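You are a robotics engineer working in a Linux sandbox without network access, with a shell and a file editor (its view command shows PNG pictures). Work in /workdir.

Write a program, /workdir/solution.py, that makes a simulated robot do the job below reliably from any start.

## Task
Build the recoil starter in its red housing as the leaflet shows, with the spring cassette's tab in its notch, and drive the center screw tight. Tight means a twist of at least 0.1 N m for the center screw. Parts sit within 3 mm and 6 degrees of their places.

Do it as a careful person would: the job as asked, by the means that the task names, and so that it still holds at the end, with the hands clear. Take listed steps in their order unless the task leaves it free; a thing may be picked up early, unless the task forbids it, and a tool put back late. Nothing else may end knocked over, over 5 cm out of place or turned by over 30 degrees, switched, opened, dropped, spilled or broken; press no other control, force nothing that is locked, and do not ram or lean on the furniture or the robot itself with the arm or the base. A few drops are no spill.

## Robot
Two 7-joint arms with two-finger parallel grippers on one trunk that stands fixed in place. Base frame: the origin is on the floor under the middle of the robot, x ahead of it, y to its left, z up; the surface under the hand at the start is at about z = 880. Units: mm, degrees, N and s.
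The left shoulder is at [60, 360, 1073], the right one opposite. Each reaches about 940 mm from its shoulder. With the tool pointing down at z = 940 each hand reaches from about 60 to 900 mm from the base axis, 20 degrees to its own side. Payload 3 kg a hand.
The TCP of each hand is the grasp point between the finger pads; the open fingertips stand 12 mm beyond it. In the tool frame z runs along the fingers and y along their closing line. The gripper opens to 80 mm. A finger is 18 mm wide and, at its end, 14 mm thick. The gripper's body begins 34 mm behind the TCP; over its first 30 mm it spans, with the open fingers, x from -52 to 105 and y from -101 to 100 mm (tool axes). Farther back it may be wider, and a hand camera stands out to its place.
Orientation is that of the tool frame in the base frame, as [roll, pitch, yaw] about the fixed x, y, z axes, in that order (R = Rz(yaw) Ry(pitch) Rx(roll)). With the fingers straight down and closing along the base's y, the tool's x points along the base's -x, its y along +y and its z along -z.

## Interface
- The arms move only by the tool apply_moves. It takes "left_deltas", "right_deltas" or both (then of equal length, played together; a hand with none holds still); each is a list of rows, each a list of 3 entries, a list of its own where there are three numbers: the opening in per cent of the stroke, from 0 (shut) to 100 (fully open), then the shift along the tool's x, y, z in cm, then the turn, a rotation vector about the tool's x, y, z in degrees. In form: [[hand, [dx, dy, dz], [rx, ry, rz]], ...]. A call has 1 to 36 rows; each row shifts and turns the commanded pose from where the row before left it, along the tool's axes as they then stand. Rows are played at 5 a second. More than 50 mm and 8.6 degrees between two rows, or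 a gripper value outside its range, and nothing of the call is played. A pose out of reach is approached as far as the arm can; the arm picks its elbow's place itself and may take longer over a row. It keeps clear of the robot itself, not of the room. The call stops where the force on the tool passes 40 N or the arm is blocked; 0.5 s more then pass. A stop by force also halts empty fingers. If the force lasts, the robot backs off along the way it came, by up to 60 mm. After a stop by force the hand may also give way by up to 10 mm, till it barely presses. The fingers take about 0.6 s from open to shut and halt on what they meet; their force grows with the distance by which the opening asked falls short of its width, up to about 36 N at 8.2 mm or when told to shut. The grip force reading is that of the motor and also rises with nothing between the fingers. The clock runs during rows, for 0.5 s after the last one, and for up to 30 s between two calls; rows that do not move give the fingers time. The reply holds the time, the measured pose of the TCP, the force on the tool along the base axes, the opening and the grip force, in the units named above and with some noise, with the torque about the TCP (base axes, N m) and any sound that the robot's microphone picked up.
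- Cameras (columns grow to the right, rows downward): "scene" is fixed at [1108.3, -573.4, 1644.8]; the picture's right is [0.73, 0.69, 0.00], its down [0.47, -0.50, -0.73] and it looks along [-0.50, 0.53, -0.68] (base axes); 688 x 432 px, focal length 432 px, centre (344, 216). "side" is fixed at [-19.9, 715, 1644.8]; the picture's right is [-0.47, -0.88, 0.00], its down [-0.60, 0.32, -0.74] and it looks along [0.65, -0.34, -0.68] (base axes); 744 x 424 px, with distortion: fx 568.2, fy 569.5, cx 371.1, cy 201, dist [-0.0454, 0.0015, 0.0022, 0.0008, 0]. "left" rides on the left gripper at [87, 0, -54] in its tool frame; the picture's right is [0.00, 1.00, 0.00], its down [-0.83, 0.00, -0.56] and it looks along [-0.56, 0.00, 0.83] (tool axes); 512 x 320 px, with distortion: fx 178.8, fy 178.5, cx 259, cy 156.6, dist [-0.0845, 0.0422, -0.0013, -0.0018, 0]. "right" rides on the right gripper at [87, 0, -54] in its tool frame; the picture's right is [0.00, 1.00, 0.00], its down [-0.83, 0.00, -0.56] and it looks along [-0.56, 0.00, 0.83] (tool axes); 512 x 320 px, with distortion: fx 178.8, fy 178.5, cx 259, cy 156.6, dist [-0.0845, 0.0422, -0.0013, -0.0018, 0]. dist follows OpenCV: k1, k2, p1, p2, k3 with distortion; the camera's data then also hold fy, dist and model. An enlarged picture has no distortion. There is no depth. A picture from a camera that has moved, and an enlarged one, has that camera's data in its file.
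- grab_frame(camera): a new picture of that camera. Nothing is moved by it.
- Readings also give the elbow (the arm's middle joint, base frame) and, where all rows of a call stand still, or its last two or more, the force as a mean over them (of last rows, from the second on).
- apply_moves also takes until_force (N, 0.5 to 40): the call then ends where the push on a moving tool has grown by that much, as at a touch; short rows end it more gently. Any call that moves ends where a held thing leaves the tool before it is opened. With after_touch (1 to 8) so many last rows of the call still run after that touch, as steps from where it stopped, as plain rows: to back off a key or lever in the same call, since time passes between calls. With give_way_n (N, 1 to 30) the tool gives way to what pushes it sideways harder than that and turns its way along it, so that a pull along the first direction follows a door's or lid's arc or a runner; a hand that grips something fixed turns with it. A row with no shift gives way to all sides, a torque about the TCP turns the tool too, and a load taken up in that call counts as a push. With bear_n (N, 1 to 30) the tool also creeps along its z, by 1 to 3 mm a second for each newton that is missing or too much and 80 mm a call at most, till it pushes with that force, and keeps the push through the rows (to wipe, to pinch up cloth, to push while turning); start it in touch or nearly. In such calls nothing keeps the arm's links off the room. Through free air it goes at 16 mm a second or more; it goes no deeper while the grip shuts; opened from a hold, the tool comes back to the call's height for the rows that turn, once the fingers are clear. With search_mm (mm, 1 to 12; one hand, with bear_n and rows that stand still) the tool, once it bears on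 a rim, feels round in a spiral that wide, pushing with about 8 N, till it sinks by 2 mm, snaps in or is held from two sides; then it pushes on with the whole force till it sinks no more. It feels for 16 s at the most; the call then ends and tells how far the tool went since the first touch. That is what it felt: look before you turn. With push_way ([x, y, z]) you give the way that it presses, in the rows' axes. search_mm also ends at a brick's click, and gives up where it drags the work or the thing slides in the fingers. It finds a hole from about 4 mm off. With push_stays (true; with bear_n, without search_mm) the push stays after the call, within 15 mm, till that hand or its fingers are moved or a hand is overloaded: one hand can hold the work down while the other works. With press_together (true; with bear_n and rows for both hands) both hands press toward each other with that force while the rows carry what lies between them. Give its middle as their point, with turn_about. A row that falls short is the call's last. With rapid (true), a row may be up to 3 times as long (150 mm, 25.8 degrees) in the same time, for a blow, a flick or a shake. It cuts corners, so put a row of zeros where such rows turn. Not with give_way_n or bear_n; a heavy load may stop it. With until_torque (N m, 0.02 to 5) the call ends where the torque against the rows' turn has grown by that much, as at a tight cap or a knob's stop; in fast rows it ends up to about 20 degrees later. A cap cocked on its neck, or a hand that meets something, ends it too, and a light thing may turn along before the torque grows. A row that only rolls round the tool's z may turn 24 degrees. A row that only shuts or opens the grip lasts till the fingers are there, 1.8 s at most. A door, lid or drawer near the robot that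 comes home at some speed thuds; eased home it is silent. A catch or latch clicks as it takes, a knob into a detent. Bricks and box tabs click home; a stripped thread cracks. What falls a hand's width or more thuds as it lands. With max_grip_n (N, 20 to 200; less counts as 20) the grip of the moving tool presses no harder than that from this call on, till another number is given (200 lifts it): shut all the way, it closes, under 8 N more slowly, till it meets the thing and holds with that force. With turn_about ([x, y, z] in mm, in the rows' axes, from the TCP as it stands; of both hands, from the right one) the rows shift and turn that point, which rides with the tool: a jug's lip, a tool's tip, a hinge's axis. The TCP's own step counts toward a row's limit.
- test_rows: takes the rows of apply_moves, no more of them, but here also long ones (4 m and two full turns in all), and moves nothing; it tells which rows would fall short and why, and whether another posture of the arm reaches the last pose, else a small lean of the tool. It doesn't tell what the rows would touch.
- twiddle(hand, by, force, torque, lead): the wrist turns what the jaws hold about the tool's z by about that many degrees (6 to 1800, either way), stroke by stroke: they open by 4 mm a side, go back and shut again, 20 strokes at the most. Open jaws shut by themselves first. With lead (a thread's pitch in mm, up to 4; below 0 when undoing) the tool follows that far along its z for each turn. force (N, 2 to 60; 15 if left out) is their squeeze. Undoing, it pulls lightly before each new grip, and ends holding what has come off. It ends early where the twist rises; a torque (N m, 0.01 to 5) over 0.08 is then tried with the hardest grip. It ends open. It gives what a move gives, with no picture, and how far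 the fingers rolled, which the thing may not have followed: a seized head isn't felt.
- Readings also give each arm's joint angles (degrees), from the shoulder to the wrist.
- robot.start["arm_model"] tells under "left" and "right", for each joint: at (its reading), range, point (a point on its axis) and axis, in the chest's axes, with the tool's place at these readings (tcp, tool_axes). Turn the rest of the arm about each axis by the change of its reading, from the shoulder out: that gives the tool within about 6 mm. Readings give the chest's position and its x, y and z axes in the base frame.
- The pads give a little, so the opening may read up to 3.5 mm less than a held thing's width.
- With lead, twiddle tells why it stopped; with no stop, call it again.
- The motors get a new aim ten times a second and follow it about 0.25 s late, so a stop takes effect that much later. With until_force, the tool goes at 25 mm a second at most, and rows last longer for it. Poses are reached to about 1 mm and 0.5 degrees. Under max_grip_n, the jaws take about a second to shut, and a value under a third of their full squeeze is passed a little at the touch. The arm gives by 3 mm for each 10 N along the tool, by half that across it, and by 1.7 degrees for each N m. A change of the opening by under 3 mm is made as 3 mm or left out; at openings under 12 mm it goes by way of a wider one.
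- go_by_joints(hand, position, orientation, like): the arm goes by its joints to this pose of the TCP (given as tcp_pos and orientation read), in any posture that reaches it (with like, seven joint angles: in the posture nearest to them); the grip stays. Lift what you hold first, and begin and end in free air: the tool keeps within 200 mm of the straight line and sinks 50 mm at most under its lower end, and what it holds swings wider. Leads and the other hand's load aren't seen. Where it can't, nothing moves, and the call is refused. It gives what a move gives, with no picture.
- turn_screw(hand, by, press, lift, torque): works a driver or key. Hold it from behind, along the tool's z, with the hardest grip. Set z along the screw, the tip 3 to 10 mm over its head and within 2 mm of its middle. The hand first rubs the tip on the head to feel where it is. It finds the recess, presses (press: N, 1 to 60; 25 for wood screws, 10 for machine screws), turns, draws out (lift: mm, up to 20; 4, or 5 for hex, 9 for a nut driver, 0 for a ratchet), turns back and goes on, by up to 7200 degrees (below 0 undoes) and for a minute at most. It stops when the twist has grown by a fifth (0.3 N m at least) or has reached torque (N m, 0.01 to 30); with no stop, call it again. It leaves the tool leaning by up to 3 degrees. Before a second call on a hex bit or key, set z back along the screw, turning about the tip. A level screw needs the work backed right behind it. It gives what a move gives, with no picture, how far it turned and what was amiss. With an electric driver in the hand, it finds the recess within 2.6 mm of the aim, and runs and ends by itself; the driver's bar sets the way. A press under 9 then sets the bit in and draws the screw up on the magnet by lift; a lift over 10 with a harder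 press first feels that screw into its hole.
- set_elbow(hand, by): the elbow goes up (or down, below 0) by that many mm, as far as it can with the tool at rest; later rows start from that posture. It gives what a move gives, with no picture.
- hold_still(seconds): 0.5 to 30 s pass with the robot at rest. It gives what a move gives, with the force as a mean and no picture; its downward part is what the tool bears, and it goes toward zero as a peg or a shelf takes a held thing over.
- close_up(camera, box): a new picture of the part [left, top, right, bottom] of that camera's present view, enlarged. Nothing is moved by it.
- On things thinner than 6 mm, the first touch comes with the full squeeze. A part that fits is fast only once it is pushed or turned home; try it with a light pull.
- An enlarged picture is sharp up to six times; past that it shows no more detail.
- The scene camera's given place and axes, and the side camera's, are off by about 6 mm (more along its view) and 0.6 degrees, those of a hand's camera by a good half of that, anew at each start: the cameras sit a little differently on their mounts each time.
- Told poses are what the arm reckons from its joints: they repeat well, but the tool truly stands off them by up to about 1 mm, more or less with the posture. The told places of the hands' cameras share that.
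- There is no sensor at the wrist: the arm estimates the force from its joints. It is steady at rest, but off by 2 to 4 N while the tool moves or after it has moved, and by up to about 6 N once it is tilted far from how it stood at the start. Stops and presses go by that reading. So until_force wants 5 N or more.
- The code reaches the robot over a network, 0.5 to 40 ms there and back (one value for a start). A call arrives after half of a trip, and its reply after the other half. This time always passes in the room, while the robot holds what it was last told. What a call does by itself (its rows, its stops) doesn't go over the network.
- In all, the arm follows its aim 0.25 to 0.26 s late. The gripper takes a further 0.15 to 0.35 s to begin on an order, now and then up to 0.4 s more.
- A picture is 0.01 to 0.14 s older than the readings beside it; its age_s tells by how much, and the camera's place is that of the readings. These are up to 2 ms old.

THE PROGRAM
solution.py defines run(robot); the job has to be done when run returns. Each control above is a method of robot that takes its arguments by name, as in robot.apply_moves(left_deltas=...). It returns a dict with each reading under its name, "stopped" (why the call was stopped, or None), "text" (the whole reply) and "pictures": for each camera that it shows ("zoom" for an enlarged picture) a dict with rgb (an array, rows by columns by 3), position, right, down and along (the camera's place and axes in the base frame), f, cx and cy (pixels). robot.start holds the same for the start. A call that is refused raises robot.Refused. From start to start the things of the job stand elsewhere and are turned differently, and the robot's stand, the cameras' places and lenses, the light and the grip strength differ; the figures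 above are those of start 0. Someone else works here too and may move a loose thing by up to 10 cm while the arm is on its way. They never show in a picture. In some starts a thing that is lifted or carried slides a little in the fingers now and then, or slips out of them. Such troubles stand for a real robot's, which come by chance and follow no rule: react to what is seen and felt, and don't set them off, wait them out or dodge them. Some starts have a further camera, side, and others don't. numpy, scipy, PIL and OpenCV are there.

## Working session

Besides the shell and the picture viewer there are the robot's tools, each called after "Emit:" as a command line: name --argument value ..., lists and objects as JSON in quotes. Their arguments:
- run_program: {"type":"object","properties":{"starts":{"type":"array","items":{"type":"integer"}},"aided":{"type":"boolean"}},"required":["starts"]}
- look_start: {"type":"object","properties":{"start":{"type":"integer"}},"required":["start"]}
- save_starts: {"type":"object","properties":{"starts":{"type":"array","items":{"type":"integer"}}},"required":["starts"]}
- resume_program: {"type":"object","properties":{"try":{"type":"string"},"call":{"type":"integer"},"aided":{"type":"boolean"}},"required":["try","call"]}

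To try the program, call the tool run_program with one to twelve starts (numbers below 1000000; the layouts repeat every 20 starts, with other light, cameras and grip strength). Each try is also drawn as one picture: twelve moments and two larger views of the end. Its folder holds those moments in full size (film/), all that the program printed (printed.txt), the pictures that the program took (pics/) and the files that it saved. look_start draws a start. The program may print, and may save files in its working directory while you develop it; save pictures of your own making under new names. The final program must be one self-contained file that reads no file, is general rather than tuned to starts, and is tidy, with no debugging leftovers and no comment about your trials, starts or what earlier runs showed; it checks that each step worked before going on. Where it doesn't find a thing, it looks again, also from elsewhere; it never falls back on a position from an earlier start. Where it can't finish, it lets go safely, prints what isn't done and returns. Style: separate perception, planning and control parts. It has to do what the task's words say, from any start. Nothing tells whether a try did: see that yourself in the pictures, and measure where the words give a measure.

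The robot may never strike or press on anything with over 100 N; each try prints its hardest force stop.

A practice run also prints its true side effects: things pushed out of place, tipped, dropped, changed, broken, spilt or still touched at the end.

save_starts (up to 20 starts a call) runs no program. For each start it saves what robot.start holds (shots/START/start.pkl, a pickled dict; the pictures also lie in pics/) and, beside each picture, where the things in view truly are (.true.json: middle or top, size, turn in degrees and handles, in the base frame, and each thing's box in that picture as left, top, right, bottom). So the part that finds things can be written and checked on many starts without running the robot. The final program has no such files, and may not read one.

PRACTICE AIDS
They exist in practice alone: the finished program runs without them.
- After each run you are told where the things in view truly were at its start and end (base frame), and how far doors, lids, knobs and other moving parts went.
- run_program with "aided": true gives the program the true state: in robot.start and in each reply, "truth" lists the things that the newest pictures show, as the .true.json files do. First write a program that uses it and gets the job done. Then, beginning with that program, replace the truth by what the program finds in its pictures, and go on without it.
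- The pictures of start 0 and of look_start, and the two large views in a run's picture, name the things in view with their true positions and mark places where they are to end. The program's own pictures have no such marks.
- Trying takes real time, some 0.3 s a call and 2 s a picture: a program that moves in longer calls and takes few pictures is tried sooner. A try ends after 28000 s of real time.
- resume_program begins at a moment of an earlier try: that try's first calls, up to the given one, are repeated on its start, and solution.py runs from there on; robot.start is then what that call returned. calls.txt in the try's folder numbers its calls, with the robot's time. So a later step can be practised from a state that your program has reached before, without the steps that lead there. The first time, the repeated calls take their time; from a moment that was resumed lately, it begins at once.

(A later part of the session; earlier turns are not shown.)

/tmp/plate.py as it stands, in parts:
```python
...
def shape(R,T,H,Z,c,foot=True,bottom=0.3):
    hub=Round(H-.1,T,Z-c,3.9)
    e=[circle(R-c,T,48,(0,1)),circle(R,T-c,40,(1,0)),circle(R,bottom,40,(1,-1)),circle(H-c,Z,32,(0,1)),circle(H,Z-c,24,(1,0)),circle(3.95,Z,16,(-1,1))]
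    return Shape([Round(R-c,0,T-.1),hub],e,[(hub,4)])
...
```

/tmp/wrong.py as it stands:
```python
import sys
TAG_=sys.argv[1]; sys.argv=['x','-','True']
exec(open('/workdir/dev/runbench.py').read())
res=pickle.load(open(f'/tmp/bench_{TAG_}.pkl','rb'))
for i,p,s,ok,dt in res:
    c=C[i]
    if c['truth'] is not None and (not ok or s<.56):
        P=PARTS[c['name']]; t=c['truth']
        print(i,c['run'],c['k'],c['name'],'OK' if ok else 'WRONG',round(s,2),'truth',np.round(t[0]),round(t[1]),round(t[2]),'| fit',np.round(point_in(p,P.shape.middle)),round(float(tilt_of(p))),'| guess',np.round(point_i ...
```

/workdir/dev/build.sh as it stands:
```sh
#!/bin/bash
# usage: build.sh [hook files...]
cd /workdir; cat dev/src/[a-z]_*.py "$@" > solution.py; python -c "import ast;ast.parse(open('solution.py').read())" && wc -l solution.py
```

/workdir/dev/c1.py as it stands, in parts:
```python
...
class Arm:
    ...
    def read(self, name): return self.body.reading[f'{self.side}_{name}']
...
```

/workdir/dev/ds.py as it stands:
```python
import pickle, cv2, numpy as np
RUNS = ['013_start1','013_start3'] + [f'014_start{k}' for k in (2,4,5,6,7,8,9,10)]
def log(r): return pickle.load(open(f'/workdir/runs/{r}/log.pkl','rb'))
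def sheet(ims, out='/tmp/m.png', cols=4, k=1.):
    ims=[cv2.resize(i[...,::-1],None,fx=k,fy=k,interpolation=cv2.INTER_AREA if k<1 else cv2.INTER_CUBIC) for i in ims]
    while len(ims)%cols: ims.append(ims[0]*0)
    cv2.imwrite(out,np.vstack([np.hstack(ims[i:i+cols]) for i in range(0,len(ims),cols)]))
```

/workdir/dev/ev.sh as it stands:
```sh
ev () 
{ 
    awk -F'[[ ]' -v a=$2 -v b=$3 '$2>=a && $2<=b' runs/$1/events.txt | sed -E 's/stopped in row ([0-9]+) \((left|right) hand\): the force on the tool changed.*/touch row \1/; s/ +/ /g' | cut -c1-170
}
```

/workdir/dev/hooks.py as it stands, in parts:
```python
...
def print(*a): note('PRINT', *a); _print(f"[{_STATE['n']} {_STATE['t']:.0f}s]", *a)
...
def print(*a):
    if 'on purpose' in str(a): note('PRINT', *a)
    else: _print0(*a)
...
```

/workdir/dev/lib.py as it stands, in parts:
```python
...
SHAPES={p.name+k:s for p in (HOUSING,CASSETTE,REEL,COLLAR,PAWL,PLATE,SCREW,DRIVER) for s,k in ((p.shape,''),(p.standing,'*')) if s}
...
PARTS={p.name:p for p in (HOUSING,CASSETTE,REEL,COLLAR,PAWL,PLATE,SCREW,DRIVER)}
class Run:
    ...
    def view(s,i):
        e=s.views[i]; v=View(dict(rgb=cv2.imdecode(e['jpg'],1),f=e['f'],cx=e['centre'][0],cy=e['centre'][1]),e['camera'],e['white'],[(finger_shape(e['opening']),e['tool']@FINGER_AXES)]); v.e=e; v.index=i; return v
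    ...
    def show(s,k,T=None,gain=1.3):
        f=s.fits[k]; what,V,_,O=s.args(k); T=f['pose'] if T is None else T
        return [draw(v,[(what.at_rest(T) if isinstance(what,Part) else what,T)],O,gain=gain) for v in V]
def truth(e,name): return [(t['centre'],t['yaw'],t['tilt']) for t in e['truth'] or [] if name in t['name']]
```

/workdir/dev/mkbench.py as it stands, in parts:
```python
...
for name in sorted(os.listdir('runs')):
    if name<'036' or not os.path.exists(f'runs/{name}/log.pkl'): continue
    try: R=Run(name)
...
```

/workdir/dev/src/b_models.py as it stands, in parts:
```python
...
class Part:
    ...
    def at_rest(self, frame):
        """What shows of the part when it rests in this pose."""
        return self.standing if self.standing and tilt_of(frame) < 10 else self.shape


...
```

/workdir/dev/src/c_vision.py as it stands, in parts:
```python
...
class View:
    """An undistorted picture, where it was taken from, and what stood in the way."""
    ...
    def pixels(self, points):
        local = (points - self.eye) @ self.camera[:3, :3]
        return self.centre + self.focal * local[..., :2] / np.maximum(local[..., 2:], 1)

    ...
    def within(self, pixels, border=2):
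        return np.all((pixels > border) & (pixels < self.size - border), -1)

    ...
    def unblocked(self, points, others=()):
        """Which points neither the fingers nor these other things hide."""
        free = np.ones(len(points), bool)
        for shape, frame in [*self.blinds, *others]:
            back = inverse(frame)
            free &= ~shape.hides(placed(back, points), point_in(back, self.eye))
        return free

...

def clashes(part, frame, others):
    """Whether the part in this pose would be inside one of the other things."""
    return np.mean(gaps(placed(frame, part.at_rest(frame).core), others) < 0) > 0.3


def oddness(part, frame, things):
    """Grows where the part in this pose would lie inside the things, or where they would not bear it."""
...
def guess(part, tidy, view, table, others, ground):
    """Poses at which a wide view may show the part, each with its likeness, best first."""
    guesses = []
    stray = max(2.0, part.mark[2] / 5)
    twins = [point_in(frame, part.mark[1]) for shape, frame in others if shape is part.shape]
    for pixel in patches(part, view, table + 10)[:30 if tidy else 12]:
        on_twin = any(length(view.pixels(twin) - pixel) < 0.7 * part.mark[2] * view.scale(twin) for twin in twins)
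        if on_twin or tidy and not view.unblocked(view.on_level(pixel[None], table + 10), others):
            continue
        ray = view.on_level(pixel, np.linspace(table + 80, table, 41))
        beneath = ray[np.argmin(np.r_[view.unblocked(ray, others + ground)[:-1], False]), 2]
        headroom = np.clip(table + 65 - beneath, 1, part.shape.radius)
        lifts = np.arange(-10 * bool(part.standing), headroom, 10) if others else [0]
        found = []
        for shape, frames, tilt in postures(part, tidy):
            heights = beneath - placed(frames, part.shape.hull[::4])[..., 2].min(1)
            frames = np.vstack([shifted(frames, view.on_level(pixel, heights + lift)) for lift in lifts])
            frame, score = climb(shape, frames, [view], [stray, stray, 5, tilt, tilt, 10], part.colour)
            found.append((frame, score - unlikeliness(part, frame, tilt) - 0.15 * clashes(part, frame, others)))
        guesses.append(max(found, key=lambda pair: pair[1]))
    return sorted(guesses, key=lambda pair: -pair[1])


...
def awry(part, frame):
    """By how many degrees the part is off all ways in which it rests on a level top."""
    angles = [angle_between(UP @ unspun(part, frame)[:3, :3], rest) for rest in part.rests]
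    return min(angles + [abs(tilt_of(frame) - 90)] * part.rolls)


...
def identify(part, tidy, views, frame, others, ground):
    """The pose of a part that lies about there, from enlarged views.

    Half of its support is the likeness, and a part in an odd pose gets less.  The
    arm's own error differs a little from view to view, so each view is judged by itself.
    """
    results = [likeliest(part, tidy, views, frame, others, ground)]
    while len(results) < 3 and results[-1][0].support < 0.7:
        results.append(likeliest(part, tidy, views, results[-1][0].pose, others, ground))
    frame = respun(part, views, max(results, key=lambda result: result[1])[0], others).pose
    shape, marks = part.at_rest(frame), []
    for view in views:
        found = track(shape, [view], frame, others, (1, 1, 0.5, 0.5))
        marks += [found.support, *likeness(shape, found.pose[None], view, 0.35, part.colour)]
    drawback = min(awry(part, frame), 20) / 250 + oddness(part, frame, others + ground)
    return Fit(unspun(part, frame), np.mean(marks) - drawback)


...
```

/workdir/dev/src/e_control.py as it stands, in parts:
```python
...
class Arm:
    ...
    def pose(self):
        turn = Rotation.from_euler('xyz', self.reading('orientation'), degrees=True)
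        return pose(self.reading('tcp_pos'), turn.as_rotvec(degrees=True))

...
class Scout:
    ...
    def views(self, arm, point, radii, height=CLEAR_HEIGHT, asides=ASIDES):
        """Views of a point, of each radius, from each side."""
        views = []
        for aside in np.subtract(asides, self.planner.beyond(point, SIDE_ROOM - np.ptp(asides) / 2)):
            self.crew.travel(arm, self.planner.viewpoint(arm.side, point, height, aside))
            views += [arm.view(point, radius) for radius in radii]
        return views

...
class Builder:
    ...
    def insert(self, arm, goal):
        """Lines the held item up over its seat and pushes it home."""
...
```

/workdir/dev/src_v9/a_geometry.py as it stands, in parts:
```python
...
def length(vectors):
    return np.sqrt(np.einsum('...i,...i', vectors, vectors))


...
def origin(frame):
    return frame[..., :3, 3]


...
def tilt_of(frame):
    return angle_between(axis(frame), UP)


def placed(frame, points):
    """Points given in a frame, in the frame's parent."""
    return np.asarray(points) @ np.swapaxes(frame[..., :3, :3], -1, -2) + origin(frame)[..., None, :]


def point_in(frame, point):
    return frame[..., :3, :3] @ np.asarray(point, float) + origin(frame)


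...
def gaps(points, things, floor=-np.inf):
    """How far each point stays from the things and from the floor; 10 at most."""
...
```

```bash
cd /workdir; . dev/ev.sh; ev 056_start130 716 1378 | grep -E "DROPPED|identify center screw|PRINT" | awk '{ if ($0 ~ /DROPPED|PRINT/ || $0 ~ /sup 0\.[3-9]/) print }' | cut -c1-120; cat dev/resume.py; ls runs/056_start130/film runs/056_start130 | head -30
```

```text
[728 1049s] DROPPED center screw [([694.0, -248.0, 904.0], -90.0, 0)]
[728 1049s] PRINT Trying again: (dropped on purpose).
[755 1090s] #153 identify center screw examine sup 0.30 [670.4, 189.4, 888.4, 0.0, 0.0, 0.0] d [ 1.2 -36.5 -21.5 -58.6 6
[759 1098s] #154 identify center screw examine sup 0.33 [679.5, 258.2, 906.2, -0.1, -119.9, -0.0] d [ 0.6 -10.9 13. 81.9
[809 1209s] #165 identify center screw examine sup 0.42 [811.1, 47.3, 895.6, 0.0, 0.0, 0.0] d [ 1.5 -1.8 -3.5 0. 0. 12.8
[869 1353s] #177 identify center screw examine sup 0.34 [680.9, 262.2, 873.9, 0.7, -6.0, -0.0] d [ 4.1 2.4 -3.9 0.4 -6.1
[953 1544s] #194 identify center screw examine sup 0.36 [670.5, 412.7, 895.2, 132.2, -30.8, 93.7] d [-30.9 22.7 3.8 98.5
[957 1552s] #195 identify center screw examine sup 0.33 [669.2, 251.0, 892.4, -83.4, -0.1, -159.4] d [ -6.3 -33.9 11.7 -
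[995 1640s] #203 identify center screw examine sup 0.30 [678.7, 169.0, 893.5, -57.2, -65.0, -67.8] d [ -2.9 -7.8 5. 46.6
[999 1650s] #204 identify center screw examine sup 0.31 [687.4, 247.2, 892.4, 54.6, -66.5, 64.6] d [ 4.5 6.6 21. 54.9 -6
[1015 1684s] #208 identify center screw examine sup 0.30 [677.1, 169.1, 894.6, -55.7, -65.9, -66.0] d [ 9.5 -10.8 1. -55
[1033 1725s] #211 identify center screw examine sup 0.32 [681.4, 272.9, 902.3, -0.2, -126.5, -0.1] d [ 27.2 10.6 10.9 -1
[1041 1743s] #213 identify center screw examine sup 0.39 [663.5, 246.5, 889.1, -1.7, 4.0, -0.1] d [ 9. 14.4 -3.8 -2.4 3.
[1053 1771s] #216 identify center screw examine sup 0.31 [637.9, 474.7, 887.0, -84.4, -5.8, -151.1] d [ 2.6 44.9 -12. 58
[1053 1771s] PRINT Trying again: the center screw is nowhere to be seen.
[1195 1971s] PRINT Trying again: the rope reel slipped out of the fingers.
[1255 2066s] #251 identify center screw examine sup 0.47 [767.9, -20.2, 924.6, 0.0, 0.0, 0.0] d [ 9.1 6.5 -15.6 0. 0. 19
[1263 2084s] #253 identify center screw examine sup 0.31 [835.7, -216.0, 893.1, -57.7, -64.7, -68.4] d [ 16.3 -25.6 -0.4
[1275 2115s] #255 identify center screw examine sup 0.34 [737.1, -19.9, 887.8, 0.0, -0.0, -0.0] d [ 3.2 1. -1.3 0. 0. -7
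[1284 2138s] #257 identify center screw examine sup 0.38 [678.5, 263.1, 875.0, 0.0, -0.0, -0.0] d [ -7.2 -25.2 -8.6 -55.
[1349 2292s] #271 identify center screw examine sup 0.40 [766.7, -22.0, 920.2, -0.0, 0.0, -0.0] d [ -3.9 -10.9 20.9 -0. 

def _shim(robot):
    robot.start.setdefault('arm_model', {'left': {'at': [18.69, -1.62, 4.9, 103.55, 0.19, 78.13, 23.4], 'range': [[-164.0, 164.0], [-99.0, 99.0], [-164.0, 164.0], [6.0, 174.0], [-164.0, 164.0], [-33.0, 179.0], [-209.0, 119.0]], 'point': [[60.0, 360.0, 0.0], [60.0, 360.0, 0.0], [51.5, 362.9, 315.9], [127.1, 329.9, 318.2], [487.1, 172.7, 319.5], [487.1, 172.7, 319.5], [567.6, 137.5, 212.4]], 'axis': [[0.0, 0.0, -1.0], [0.3204, 0.9473, 0.0], [0.0268, -0.0091, -0.9996], [0.4001, 0.9165, 0.0024], [-0.8969, 0.391, 0.2068], [0.3995, 0.9167, -0.0008], [0.0013, 0.0003, 1.0]], 'slides': [False, False, False, False, False, False, False], 'tcp': [567.4, 137.5, 112.4], 'tool_axes': [[-1.0, 0.0024, 0.0013], [0.0024, 1.0, -0.0003], [-0.0013, -0.0003, -1.0]]}, 'right': {'at': [1.8, -25.22, 4.46, 129.06, 1.95, 76.1, 5.28], 'range': [[-164.0, 164.0], [-99.0, 99.0], [-164.0, 164.0], [6.0, 174.0], [-164.0, 164.0], [-33.0, 179.0], [-209.0, 119.0]], 'point': [[60.0, -360.0, 0.0], [60.0, -360.0, 0.0], [-74.6, -364.2, 285.9], [-0.4, -355.5, 320.9], [390.2, -316.0, 308.7], [390.2, -316.0, 308.7], [477.8, -307.7, 201.7]], 'axis': [[0.0, 0.0, 1.0], [-0.0314, 0.9995, 0.0], [-0.4259, -0.0134, 0.9047], [-0.1016, 0.9943, -0.0331], [0.9665, 0.0908, -0.2402], [-0.0935, 0.9956, 0.0], [0.0, 0.0, -1.0]], 'slides': [False, False, False, False, False, False, False], 'tcp': [477.8, -307.8, 101.7], 'tool_axes': [[-1.0, -0.0015, 0.0], [-0.0015, 1.0, 0.0], [0.0, 0.0, -1.0]]}})
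    robot.start.setdefault('pictures', {})
    for c in ('left', 'right', 'scene'):
        if c not in robot.start['pictures']: robot.start['pictures'][c] = robot.grab_frame(camera=c)['pictures'][c]
_hooked = run
def run(robot):
    _shim(robot); _hooked(robot)
runs/056_start130:
calls.txt
events.txt
film
film.png
log.pkl
pics
printed.txt
solution.py

runs/056_start130/film:
00_0s.png
01_76s.png
02_166s.png
03_338s.png
04_678s.png
05_928s.png
06_1419s.png
07_1953s.png
08_2529s.png
09_2956s.png
10_3456s.png
11_3896s.png
```

```bash
cd /workdir; cat > /tmp/s.py <<'EOF'
__name__='x'
exec(open('/workdir/dev/lib.py').read())
R=Run('056_start130')
seen=set()
for i,e in enumerate(R.views):
    t=truth(e,'center screw')
    if t and str(t) not in seen: seen.add(str(t)); print(i,e.get('call'),t)
ims=R.show(165)+R.show(251)
ov=[i for i,e in enumerate(R.views) if R.fits[149]['views'][0]-4<=i<=R.fits[152]['views'][0] and 'overview' in e['tags']]
print(ov); ims+=[R.view(i).rgb.astype(np.uint8) for i in ov[:4]]
sheet(ims,cols=4)
EOF
OMP_NUM_THREADS=1 python /tmp/s.py;  . dev/ev.sh; ev 056_start130 712 748 | cut -c1-200
```

```text
4 None [([768.0, -270.0, 902.0], -90.0, 0)]
213 None [([777.0, -217.0, 911.0], -90.0, 0)]
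226 None [([807.0, -73.0, 898.0], -99.0, 78)]
493 None [([812.0, -305.0, 915.0], 144.0, 91)]
[226, 233]
[715 1028s] #146 identify center screw examine sup 0.76 [776.7, -217.5, 903.4, -0.0, -0.0, 0.0] d [-0.5 -0.6 -0.4 0. 0. -0. ] 1.7s
[715 1028s] DELIVERY center screw ('right', 10.8, [0.0, 0.0, 22.5, 0.0, 180.0, 0.0], 'cost', 1.1, 'goal', [767.7, -18.5, 941.3, -0.5, -0.0, 0.0], 'twist', np.float64(26.0
[718 1034s] #147 track center screw* close_on sup 0.96 [777.0, -217.4, 903.2, -0.1, 0.2, -0.0] d [ 0.3 0. -0.2 -0. 0.2 -0. ] 0.1s
[719 1036s] settled [-0.1 -0.2 0. ] [ 0.2 0.3 -0.2]
[722 1041s] grip 10.0 18.7
[723 1042s] TAKEN center screw right [ 22. 41. -14. 78. 11. 62. 6.] tilt 0.0
[728 1049s] DROPPED center screw [([694.0, -248.0, 904.0], -90.0, 0)]
[728 1049s] PRINT Trying again: (dropped on purpose).
[734 1054s] #148 track rim follow_board sup 0.74 [768.8, -18.4, 890.7, -0.3, 0.1, -0.2] d [ 0.5 2. 0.7 -0.2 0.1 -0.2] 0.2s
[737 1055s] #149 track housing align sup 0.88 [769.0, -19.3, 889.5, 0.2, -0.1, 0.0] d [ 0.6 0.2 -0.5 0.3 -0.1 0.1] 0.5s
[740 1058s] #150 track housing align sup 0.95 [769.1, -19.9, 889.1, -0.2, -0.2, -0.2] d [ 0.7 -0.5 -0.9 -0.1 -0.2 -0.1] 0.5s
[740 1058s] #151 track friction plate inspect sup 0.69 [767.9, -19.0, 938.6, -0.7, 0.1, 0.1] d [ 0.2 -0.4 0.2 -0.2 0.1 -0. ] 0.4s
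[740 1058s] SITS friction plate True [-0.6, 0.4, 0.6, -0.6, 0.1, 0.0]
[742 1060s] guess center screw 233 [([690.0, 172.0, 879.0], 47, 0.34), ([735.0, -78.0, 886.0], 80, 0.11), ([731.0, -78.0, 914.0], 80, 0.1)] 3.0s
[747 1072s] #152 identify center screw examine sup 0.13 [667.4, 171.1, 884.7, 104.5, -1.4, 145.0] d [-22.7 -1.3 5.7 83.2 -52.1 115.7] 4.4s
```

View /tmp/m.png

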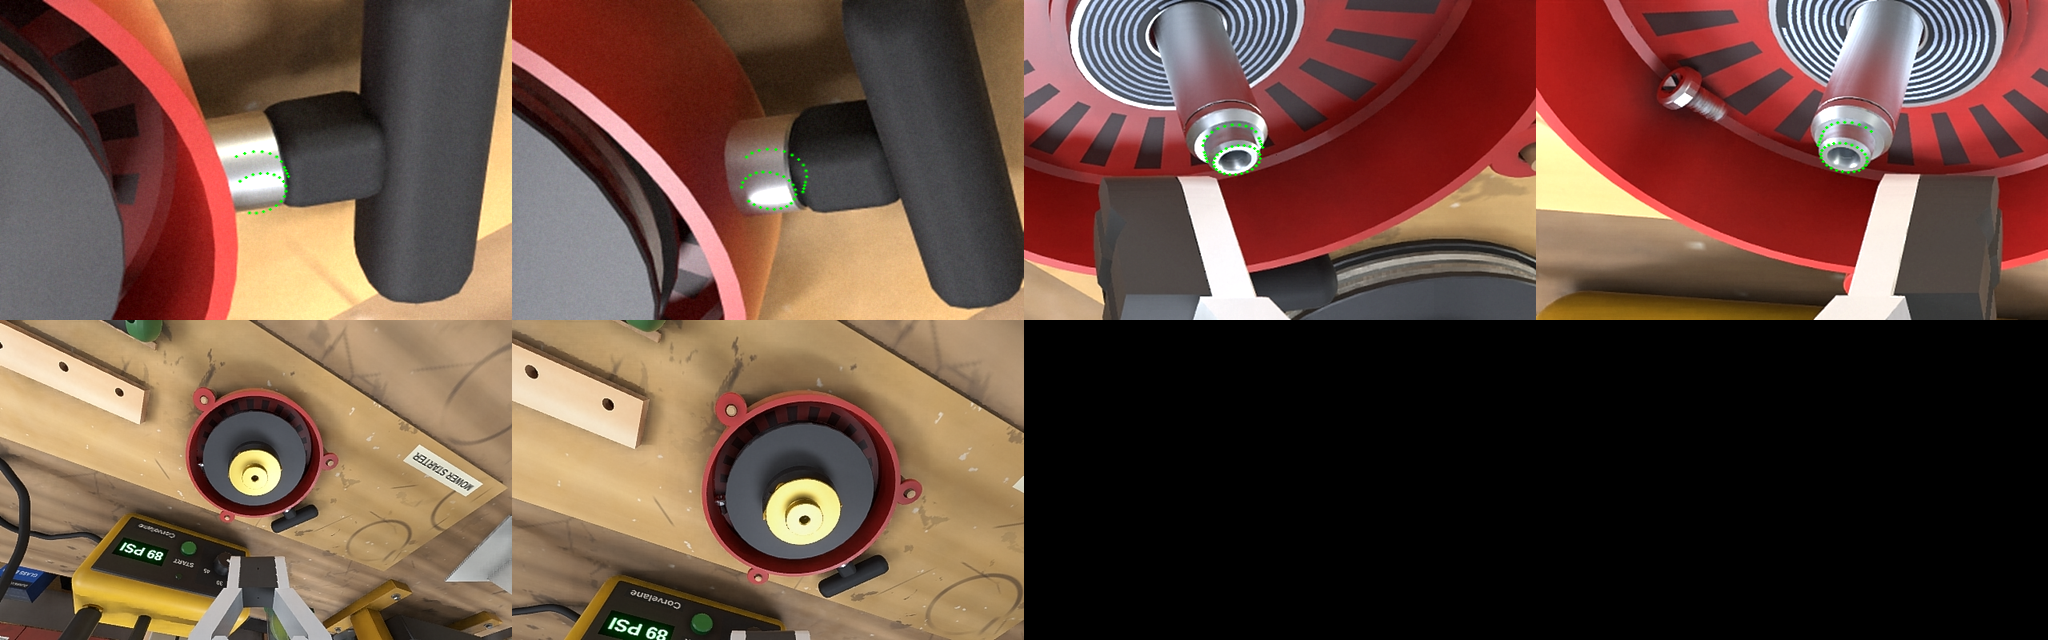

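```bash
cd /workdir; sed -n 1,200p dev/hooks.py | grep -n "calls\|CALLS\|pickle" ; cat > /tmp/x.py <<'EOF'
def _run(robot):
    s=robot.start
    for k in ('left','right'): print(k, s[k+'_tcp_pos'], s[k+'_orientation'], s[k+'_joint angles'], s[k+'_elbow'], s[k+'_force'])
    print(s.get('text'))
    from PIL import Image
    for c in ('scene','left'): Image.fromarray(robot.grab_frame(camera=c)['pictures'][c]['rgb']).save(f'my_{c}.png')
EOF
dev/build.sh dev/hooks.py /tmp/x.py dev/resume.py
```

```text
4:import pickle, time, traceback
62:        pickle.dump(dict(views=LOG, fits=FITS), open('log.pkl', 'wb')); open('events.txt', 'w').write('\n'.join(EVENTS) + '\n')
2534 solution.py
```

Emit:
resume_program --try "056_start126" --call 385 --aided true

```text
start 126: the program ran to its end; ended at 533 s after 5 calls; force stops 1, the hardest at 48 N; side effects: wj rs pawl1 is still touched; wj rs housing is still touched; picture: runs/057_start126/film.png
truly, at the start (base frame, mm): spring cassette middle [785.0, 268.0, 894.0], turned -35.0 degrees; rope reel middle [768.0, 162.0, 902.0], turned -70.0 degrees; starter pawl middle [772.0, -172.0, 902.0], turned -90.0 degrees; starter pawl middle [772.0, -220.0, 902.0], turned -90.0 degrees; friction collar middle [838.0, -210.0, 894.0], turned -90.0 degrees; friction plate middle [840.0, -300.0, 894.0], turned -90.0 degrees; center screw middle [768.0, -270.0, 902.0], turned -90.0 degrees; cross screwdriver middle [694.0, -248.0, 904.0], turned -90.0 degrees; starter housing middle [777.0, -1.0, 915.0], turned -90.0 degrees; starter job board middle [768.0, -20.0, 903.0], turned -90.0 degrees
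truly, at the end (base frame, mm): spring cassette middle [763.0, -20.0, 899.0], turned -89.0 degrees; rope reel middle [768.0, -20.0, 917.0], turned -92.0 degrees; starter pawl middle [764.0, -134.0, 1003.0], turned -176.0 degrees; starter pawl middle [772.0, -220.0, 902.0], turned -90.0 degrees; friction collar middle [767.0, -20.0, 932.0], turned 0.0 degrees; friction plate middle [840.0, -300.0, 894.0], turned -90.0 degrees; center screw middle [768.0, -270.0, 902.0], turned -90.0 degrees; starter job board middle [768.0, -20.0, 903.0], turned -90.0 degrees; starter housing middle [776.0, -1.0, 915.0], turned -90.0 degrees; cross screwdriver middle [694.0, -248.0, 904.0], turned -90.0 degrees; tire inflator start button middle [929.0, -50.0, 928.0], slid to -0.0 (shut 0.0, open 4.0); tire inflator pressure dial middle [922.0, 5.0, 940.0], turned to 0.0 degrees (shut 0.0, open 120.0); tire inflator air chuck middle [990.0, -130.0, 1022.0], turned -90.0 degrees; tire inflator middle [988.0, -50.0, 961.0], turned -90.0 degrees; tire inflator hose middle [991.0, -254.0, 942.0]; tire inflator cord middle [1117.0, -38.0, 935.0]
truly, parts that move: measuring drawer slides from 0 (shut) to 352 (open) mm: 0 at the start, 0 to 0 on the way, 0 at the end; spanners drawer slides from 0 (shut) to 352 (open) mm: 0 at the start, 0 to 0 on the way, 0 at the end; tire inflator pressure dial turns from 0 (shut) to 120 (open) degrees: 0 at the start, 0 to 0 on the way, 0 at the end; tire inflator start button slides from 0 (shut) to 4 (open) mm: -0 at the start, -0 to -0 on the way, -0 at the end; locks drawer slides from 0 (shut) to 352 (open) mm: 0 at the start, 0 to 0 on the way, 0 at the end
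[0 0s] left [761.1, -121.8, 1007.9] [-114.1, 15.6, 179.5] [49.0, 55.5, -37.2, 67.6, 106.7, 65.6, -32.8] [292.9, 168.2, 1198.1] [0.4, -0.7, 4.8]
[0 0s] right [530.2, -308.6, 1091.6] [179.9, -0.2, 179.9] [-6.3, -13.9, 11.8, 130.5, 3.2, 63.3, 3.7] [65.1, -342.8, 1399.1] [-0.1, 1.0, 0.4]
[0 0s] time_s: 532.8
left_tcp_pos: [761.1, -121.8, 1007.9]
left_orientation: [-114.1, 15.6, 179.5]
left_force: [0.4, -0.7, 4.8]
left_moment: [0.54, 0.34, 0.34]
left_opening: 29.2
left_finger_force: 18.0
left_joint angles: [49.0, 55.5, -37.2, 67.6, 106.7, 65.6, -32.8]
left_elbow: [292.9, 168.2, 1198.1]
right_tcp_pos: [530.2, -308.6, 1091.6]
right_orientation: [179.9, -0.2, 179.9]
right_force: [-0.1, 1.0, 0.4]
right_moment: [-0.07, -0.02, -0.07]
right_opening: 14.8
right_finger_force: 0.1
right_joint angles: [-6.3, -13.9, 11.8, 130.5, 3.2, 63.3, 3.7]
right_elbow: [65.1, -342.8, 1399.1]
left joints allow a turn about the tool's z of: [180.0, -150.0]
chest position: [0.0, 0.0, 1072.9]
chest axes: [[1.0, 0.0001, 0.0], [-0.0001, 1.0, -0.0002], [0.0, 0.0002, 1.0]]
stops so far: 1, the hardest at 48 N
stopped in row 8 (left hand): the force on the tool passed its limit at 48 N (the readings are from after the stop); the commanded pose is now the measured one
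```

```bash
cd /workdir; ls runs/057_start126 runs/057_start126/pics; grep -E "^\[350 .*DELIVERY" runs/056_start126/events.txt; python - <<'EOF'
import cv2,glob,numpy as np
f=sorted(glob.glob('/workdir/runs/057_start126/my_*.png'))
print(f)
ims=[cv2.imread(x) for x in f]
s=[i for i in ims if i.shape[1]>600][0]
cv2.imwrite('/tmp/m.png',cv2.resize(s,None,fx=2,fy=2,interpolation=cv2.INTER_CUBIC))
EOF
```

```text
runs/057_start126:
calls.txt
events.txt
film
film.png
log.pkl
my_left.png
my_scene.png
pics
printed.txt
solution.py

runs/057_start126/pics:
431_left.json
431_left.png
432_right.json
432_right.png
433_scene.json
433_scene.png
434_scene.json
434_scene.png
435_left.json
435_left.png
[350 476s] DELIVERY pawl ('right', 7, [0.3, -0.3, -14.5, -7.9, -19.0, -44.5], 'cost', 21.7, 'goal', [541.5, -0.2, 1012.6, -64.9, -56.8, -58.7], 'twist', np.float64(57.0), 'ONWARD', ('left', 30, [10.2, -2.1, 13.5, 115.7, -137.9, -0.0], 'cost', 0.0, 'goal', [775.1, -1.3, 927.5, -0.4, -0.1, 178.7], 'twist', np.float64(-74.0))) 1.1s
['/workdir/runs/057_start126/my_left.png', '/workdir/runs/057_start126/my_scene.png']
```

View /tmp/m.png

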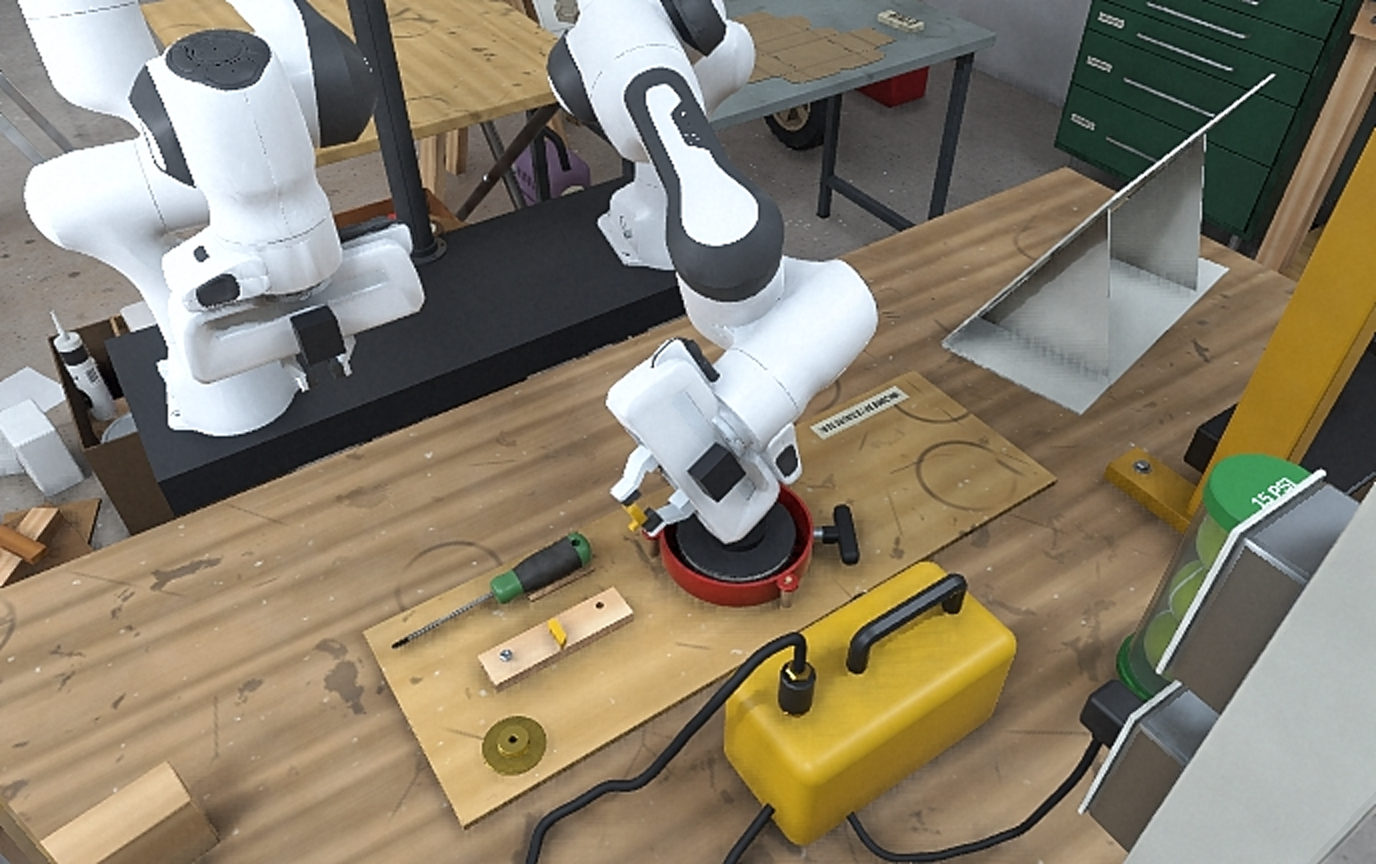

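```bash
cd /workdir; cat >> dev/mkbench.py <<'EOF'
EOF
OMP_NUM_THREADS=1 python dev/mkbench.py; OMP_NUM_THREADS=1 python dev/runbench.py s0 "name=='center screw'"; OMP_NUM_THREADS=1 python /tmp/wrong.py s0; cat > /tmp/cl.py <<'EOF'
import sys
sys.argv=['x','-','True']
exec(open('/workdir/dev/runbench.py').read())
import collections
N=collections.Counter()
for name in sorted(os.listdir('runs')):
    if name<'041' or not os.path.exists(f'runs/{name}/log.pkl'): continue
    try: R=Run(name)
    except Exception: continue
    for k,f in enumerate(R.fits):
        if f['kind']!='identify' or f['support']<.4 or f['name']=='housing': continue
        P=PARTS[f['name']]; O=[(SHAPES[n],T) for n,T in f['others'] if n]
        share=np.mean(gaps(placed(f['pose'],P.at_rest(f['pose']).core),O)<0)
        N[f['name']]+=1
        if share>.12: print(name,k,f['name'],round(f['support'],2),round(share,2),np.round(point_in(f['pose'],P.shape.middle)),round(float(tilt_of(f['pose']))),[t for t in truth(R.views[f['views'][0]],f['name'].replace('spring ','').replace('rope ',''))][:2])
print(N)
EOF
OMP_NUM_THREADS=1 python /tmp/cl.py
```

```text
Counter({('pawl', 'odd'): 157, ('spring cassette', 'flat'): 70, ('friction collar', 'flat'): 64, ('pawl', 'flat'): 61, ('rope reel', 'flat'): 58, ('center screw', 'flat'): 56, ('spring cassette', 'odd'): 46, ('friction collar', 'odd'): 42, ('center screw', 'odd'): 39, ('friction plate', 'flat'): 38, ('rope reel', 'odd'): 37, ('screwdriver', 'odd'): 37, ('screwdriver', 'flat'): 27, ('friction plate', 'odd'): 14}) 46 Counter({'pawl': 21, 'spring cassette': 11, 'friction collar': 8, 'center screw': 6})
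('center screw', 'flat') {'n': 56, 'right<': 1, 'right>.56': 54, 'wrong<': 1}
('center screw', 'neg') {'n': 6, 'wrong<': 5, 'wrong>.42': 1}
('center screw', 'odd') {'n': 39, 'right>.42': 13, 'right>.56': 22, 'wrong<': 4}
time 2.913406240049504
31 041_start109 103 center screw OK 0.47 truth [779. -72. 922.] 176 73 | fit [778. -72. 924.] 80 | guess [792. -72. 896.] 80
32 041_start109 104 center screw WRONG 0.23 truth [779. -72. 922.] 176 73 | fit [794. -77. 907.] 58 | guess [789. -72. 901.] 80
69 041_start111 103 center screw WRONG 0.23 truth [763. -59. 922.] -32 78 | fit [752. -86. 923.] 46 | guess [759. -72. 915.] 0
70 041_start111 104 center screw WRONG 0.19 truth [763. -59. 922.] -32 78 | fit [753. -87. 923.] 46 | guess [763. -72. 921.] 0
71 041_start111 123 center screw OK 0.5 truth [543.   2. 884.] -53 78 | fit [544.   1. 884.] 77 | guess [544.   1. 883.] 80
133 044_start117 87 center screw OK 0.41 truth [736. -74. 903.] -90 0 | fit [733. -73. 905.] 0 | guess [744. -70. 888.] 0
134 044_start117 99 center screw WRONG 0.31 truth [736. -74. 903.] -90 0 | fit [717. -65. 922.] 0 | guess [729. -61. 925.] 52
218 050_start52 116 center screw OK 0.54 truth [543.   0. 884.] -57 78 | fit [543.   0. 883.] 80 | guess [543.   1. 883.] 80
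339 051_start120 322 center screw OK 0.49 truth [795. -82. 903.] 101 180 | fit [794. -81. 904.] 180 | guess [799. -74. 894.] 78
340 051_start120 336 center screw WRONG 0.25 truth [795. -82. 903.] 101 180 | fit [799. -83. 898.] 80 | guess [796. -90. 882.] 52
341 051_start120 346 center screw OK 0.49 truth [790. -83. 903.] 146 180 | fit [789. -82. 904.] 180 | guess [794. -81. 904.] 180
342 051_start120 351 center screw OK 0.51 truth [790. -83. 903.] 146 180 | fit [790. -81. 904.] 180 | guess [785. -81. 904.] 0
343 051_start120 408 center screw OK 0.55 truth [545.   2. 889.] 54 180 | fit [546.   3. 890.] 180 | guess [545.  -0. 890.] 180
582 054_start128 167 center screw OK 0.52 truth [ 767. -171.  905.] -90 65 | fit [ 767. -171.  904.] 64 | guess [ 763. -171.  913.] 65
583 054_start128 170 center screw OK 0.53 truth [ 767. -171.  905.] -90 65 | fit [ 767. -170.  904.] 64 | guess [ 777. -161.  912.] 80
587 054_start128 219 center screw OK 0.5 truth [543.   0. 884.] -106 78 | fit [543.  -0. 883.] 80 | guess [543.  -0. 884.] 80
670 056_start126 175 center screw OK 0.53 truth [ 769. -135.  893.] -41 78 | fit [ 768. -135.  894.] 80 | guess [ 758. -139.  896.] 49
671 056_start126 176 center screw OK 0.54 truth [ 769. -135.  893.] -41 78 | fit [ 768. -135.  894.] 80 | guess [ 768. -135.  894.] 80
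674 056_start126 186 center screw OK 0.56 truth [ 775. -118.  893.] -18 78 | fit [ 775. -118.  894.] 80 | guess [ 775. -117.  894.] 79
041_start108 50 friction collar 0.41 0.13 [ 686. -318.  902.] 54 [([824.0, -49.0, 905.0], -125.0, 90)]
044_start117 66 pawl 0.82 0.9 [766.  -1. 929.] 0 [([766.0, -1.0, 927.0], 93.0, 0), ([722.0, 29.0, 910.0], -61.0, 98)]
045_start116 141 pawl 0.86 1.0 [ 773. -172.  902.] 0 [([772.0, -172.0, 902.0], -90.0, 0), ([762.0, -83.0, 902.0], -101.0, 180)]
045_start117 52 pawl 0.82 0.8 [767.  -1. 928.] 0 [([768.0, -1.0, 927.0], 90.0, 0), ([822.0, -55.0, 902.0], -43.0, 180)]
045_start117 97 pawl 0.57 0.13 [825. -57. 902.] 180 [([772.0, -171.0, 902.0], -89.0, 0), ([824.0, -56.0, 902.0], -36.0, 180)]
045_start117 102 pawl 0.56 0.33 [826. -56. 901.] 180 [([772.0, -171.0, 902.0], -89.0, 0), ([824.0, -56.0, 902.0], -36.0, 180)]
046_start116 97 pawl 0.84 0.5 [ 774. -172.  903.] 0 [([773.0, -172.0, 902.0], -89.0, 0), ([721.0, -66.0, 909.0], -147.0, 90)]
046_start116 106 pawl 0.84 0.47 [ 774. -172.  903.] 0 [([773.0, -172.0, 902.0], -89.0, 0), ([721.0, -66.0, 909.0], -147.0, 90)]
046_start117 51 pawl 0.8 0.57 [765.  -1. 930.] 1 [([767.0, 0.0, 927.0], 90.0, 0), ([823.0, -54.0, 902.0], -45.0, 180)]
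046_start117 98 pawl 0.69 0.4 [809.   2. 897.] 88 [([772.0, -172.0, 902.0], -90.0, 0), ([809.0, 4.0, 898.0], -129.0, 90)]
046_start117 103 pawl 0.7 0.5 [809.   2. 896.] 89 [([772.0, -172.0, 902.0], -90.0, 0), ([809.0, 4.0, 898.0], -129.0, 90)]
046_start117 108 pawl 0.59 0.13 [807.   1. 898.] 93 [([772.0, -172.0, 902.0], -90.0, 0), ([809.0, 4.0, 898.0], -129.0, 90)]
046_start117 113 pawl 0.57 0.67 [817.   2. 892.] 84 [([772.0, -172.0, 902.0], -90.0, 0), ([809.0, 4.0, 898.0], -129.0, 90)]
048_start52 27 spring cassette 0.56 0.13 [756. -78. 898.] 0 []
051_start120 18 spring cassette 0.58 0.13 [782.  86. 911.] 40 [([781.0, 87.0, 912.0], -75.0, 39)]
051_start120 19 spring cassette 0.59 0.13 [782.  86. 911.] 39 [([781.0, 87.0, 912.0], -75.0, 39)]
051_start120 37 rope reel 0.66 0.13 [768. -20. 918.] 1 [([768.0, -20.0, 917.0], -89.0, 0)]
051_start120 321 center screw 0.45 0.8 [770. -20. 933.] 0 [([795.0, -82.0, 903.0], 101.0, 180)]
051_start120 327 center screw 0.43 0.8 [771. -18. 929.] 0 [([795.0, -82.0, 903.0], 101.0, 180)]
051_start120 333 center screw 0.4 0.67 [769. -17. 930.] 0 [([795.0, -82.0, 903.0], 101.0, 180)]
051_start120 358 center screw 0.41 0.8 [769. -19. 933.] 0 [([790.0, -83.0, 903.0], 146.0, 180)]
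051_start120 360 center screw 0.42 0.67 [769. -17. 930.] 0 [([790.0, -83.0, 903.0], 146.0, 180)]
051_start120 364 center screw 0.42 1.0 [769. -20. 933.] 0 [([790.0, -83.0, 903.0], 146.0, 180)]
051_start121 197 pawl 0.84 1.0 [ 772. -220.  903.] 0 [([821.0, 2.0, 898.0], -62.0, 90), ([772.0, -220.0, 902.0], -90.0, 0)]
054_start126 45 spring cassette 0.41 0.13 [709.   9. 922.] 40 [([785.0, 193.0, 899.0], -90.0, 0)]
054_start127 54 friction collar 0.56 0.33 [760. -86. 899.] 90 [([755.0, -83.0, 905.0], 172.0, 90)]
054_start127 55 friction collar 0.61 0.33 [759. -85. 900.] 90 [([755.0, -83.0, 905.0], 172.0, 90)]
054_start127 64 friction collar 0.67 0.27 [757. -85. 902.] 90 [([755.0, -83.0, 905.0], 172.0, 90)]
054_start127 65 friction collar 0.61 0.3 [757. -80. 896.] 0 [([756.0, -79.0, 899.0], 108.0, 180)]
054_start127 66 friction collar 0.66 0.53 [782. -79. 895.] 0 [([779.0, -78.0, 899.0], 173.0, 180)]
054_start127 67 friction collar 0.63 0.33 [792. -77. 897.] 0 [([791.0, -77.0, 899.0], -179.0, 180)]
056_start130 247 rope reel 0.77 0.13 [769. -20. 918.] 0 [([768.0, -20.0, 917.0], -90.0, 0)]
056_start130 251 center screw 0.47 0.9 [768. -20. 933.] 0 []
056_start130 271 center screw 0.4 1.0 [767. -22. 929.] 0 []
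Counter({'pawl': 428, 'spring cassette': 249, 'friction collar': 204, 'center screw': 190, 'screwdriver': 188, 'rope reel': 181, 'friction plate': 137})
```

```bash
cd /workdir; cat > /tmp/ed.py <<'EOF'
import sys; sys.path.insert(0,'/workdir/dev'); from edit import *
sub('c','''def clashes(part, frame, others):
    """Whether the part in this pose would be inside one of the other things."""
    return np.mean(gaps(placed(frame, part.at_rest(frame).core), others) < 0) > 0.3
''','''def sunk(part, frame, others):
    """The share of the part that would be inside the other things in this pose."""
    return np.mean(gaps(placed(frame, part.at_rest(frame).core), others) < 0)
''')
sub('c',"0.15 * clashes(part, frame, others)))","0.15 * (sunk(part, frame, others) > 0.3)))")
sub('c','''    drawback = min(awry(part, frame), 20) / 250 + oddness(part, frame, others + ground)
''','''    drawback = min(awry(part, frame), 20) / 250 + oddness(part, frame, others + ground)
    drawback += 0.2 * (sunk(part, frame, others) > 0.6)
''')
EOF
python /tmp/ed.py; awk 'length>120' dev/src/*; cat > /tmp/gset2.py <<'EOF'
__name__='x'
exec(open('/workdir/dev/lib.py').read())
import re
out=[]
for name in sorted(os.listdir('runs')):
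    if name<'036' or not os.path.exists(f'runs/{name}/log.pkl'): continue
    ev=open(f'runs/{name}/events.txt').read()
    ids=[int(m) for m in re.findall(r'guess center screw (\d+)',ev)]
    if len(ids)<3: continue
    R=Run(name); n={}
    for i in ids[2:]:
        e=R.views[i]
        tr=next((truth(x,'center screw') for x in R.views[i::-1] if truth(x,'center screw')),None)
        if name=='056_start130' and i>470: continue
        if not tr or 'survey' in e['tags']: continue
        v=R.view(i)
        if not v.within(v.pixels(np.array(tr[0][0])),20): continue
        f=[f for f in R.fits if f['kind']=='identify' and f['name']=='center screw' and f['views'][0]>i]
        if not f: continue
        H=[T for n_,T in f[0]['others'] if n_=='housing']; O=[(n_,T) for n_,T in f[0]['others'] if n_]
        if not v.unblocked(np.array([tr[0][0]])+[0,0,2],[(SHAPES[a],b) for a,b in O])[0]: continue
        reel=any(a=='rope reel' and length((origin(b)-origin(H[0]))[:2])<20 for a,b in O)
        key=(str(tr),reel); n[key]=n.get(key,0)+1
        if n[key]<=3: out.append(dict(run=name,i=i,name='center screw',views=[{q:e[q] for q in ('jpg','f','centre','camera','white','opening','tool')}],frame=None,others=O,housing=H[0],truth=tr[0],reel=reel))
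ims=[]
for k,c in enumerate(out):
    r=length((np.array(c['truth'][0])-origin(c['housing']))[:2])
    if r<75:
        print(k,c['run'],c['i'],c['truth'],c['reel'],round(r))
        e=c['views'][0]; v=View(dict(rgb=cv2.imdecode(e['jpg'],1),f=e['f'],cx=e['centre'][0],cy=e['centre'][1]),e['camera'],e['white'])
        u=v.pixels(np.array(c['truth'][0])); im=cv2.getRectSubPix(v.rgb.astype(np.uint8),(64,40),tuple(map(float,u))); im=cv2.resize(im,(256,160),interpolation=cv2.INTER_CUBIC); cv2.putText(im,str(k),(5,20),0,.6,(255,255,0),2); ims.append(im)
print(len(out)); pickle.dump(out,open('/tmp/gset2.pkl','wb')); sheet(ims,cols=6)
EOF
OMP_NUM_THREADS=1 python /tmp/gset2.py
```

```text
0 041_start109 158 ([779.0, -72.0, 922.0], 176.0, 73) True 53
1 041_start109 163 ([779.0, -72.0, 922.0], 176.0, 73) True 53
4 041_start111 156 ([763.0, -59.0, 922.0], -32.0, 78) True 40
5 041_start111 169 ([763.0, -59.0, 922.0], -32.0, 78) True 40
6 041_start111 182 ([763.0, -59.0, 922.0], -32.0, 78) True 40
7 044_start117 160 ([736.0, -74.0, 903.0], -90.0, 0) True 63
8 044_start117 242 ([736.0, -74.0, 903.0], -90.0, 0) True 63
21 051_start120 360 ([795.0, -82.0, 903.0], 101.0, 180) True 67
22 051_start120 361 ([795.0, -82.0, 903.0], 101.0, 180) True 67
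23 051_start120 489 ([795.0, -82.0, 903.0], 101.0, 180) False 67
24 051_start120 502 ([795.0, -82.0, 903.0], 101.0, 180) False 67
25 051_start120 528 ([795.0, -82.0, 903.0], 101.0, 180) False 67
26 051_start120 551 ([790.0, -83.0, 903.0], 146.0, 180) False 66
27 051_start120 564 ([790.0, -83.0, 903.0], 146.0, 180) False 66
29 051_start122 284 ([769.0, -29.0, 957.0], -89.0, 0) True 9
33 054_start124 242 ([797.0, -80.0, 903.0], 140.0, 180) True 66
34 054_start124 243 ([797.0, -80.0, 903.0], 140.0, 180) True 66
35 054_start124 409 ([797.0, -80.0, 903.0], 140.0, 180) False 66
37 054_start125 276 ([774.0, -59.0, 927.0], 124.0, 180) True 39
38 054_start125 285 ([774.0, -59.0, 927.0], 124.0, 180) True 39
40 054_start127 335 ([771.0, -61.0, 927.0], -90.0, 0) True 41
55 056_start130 233 ([807.0, -73.0, 898.0], -99.0, 78) True 66
56 056_start130 421 ([807.0, -73.0, 898.0], -99.0, 78) False 66
57 056_start130 434 ([807.0, -73.0, 898.0], -99.0, 78) False 66
58 056_start130 460 ([807.0, -73.0, 898.0], -99.0, 78) False 66
59
```

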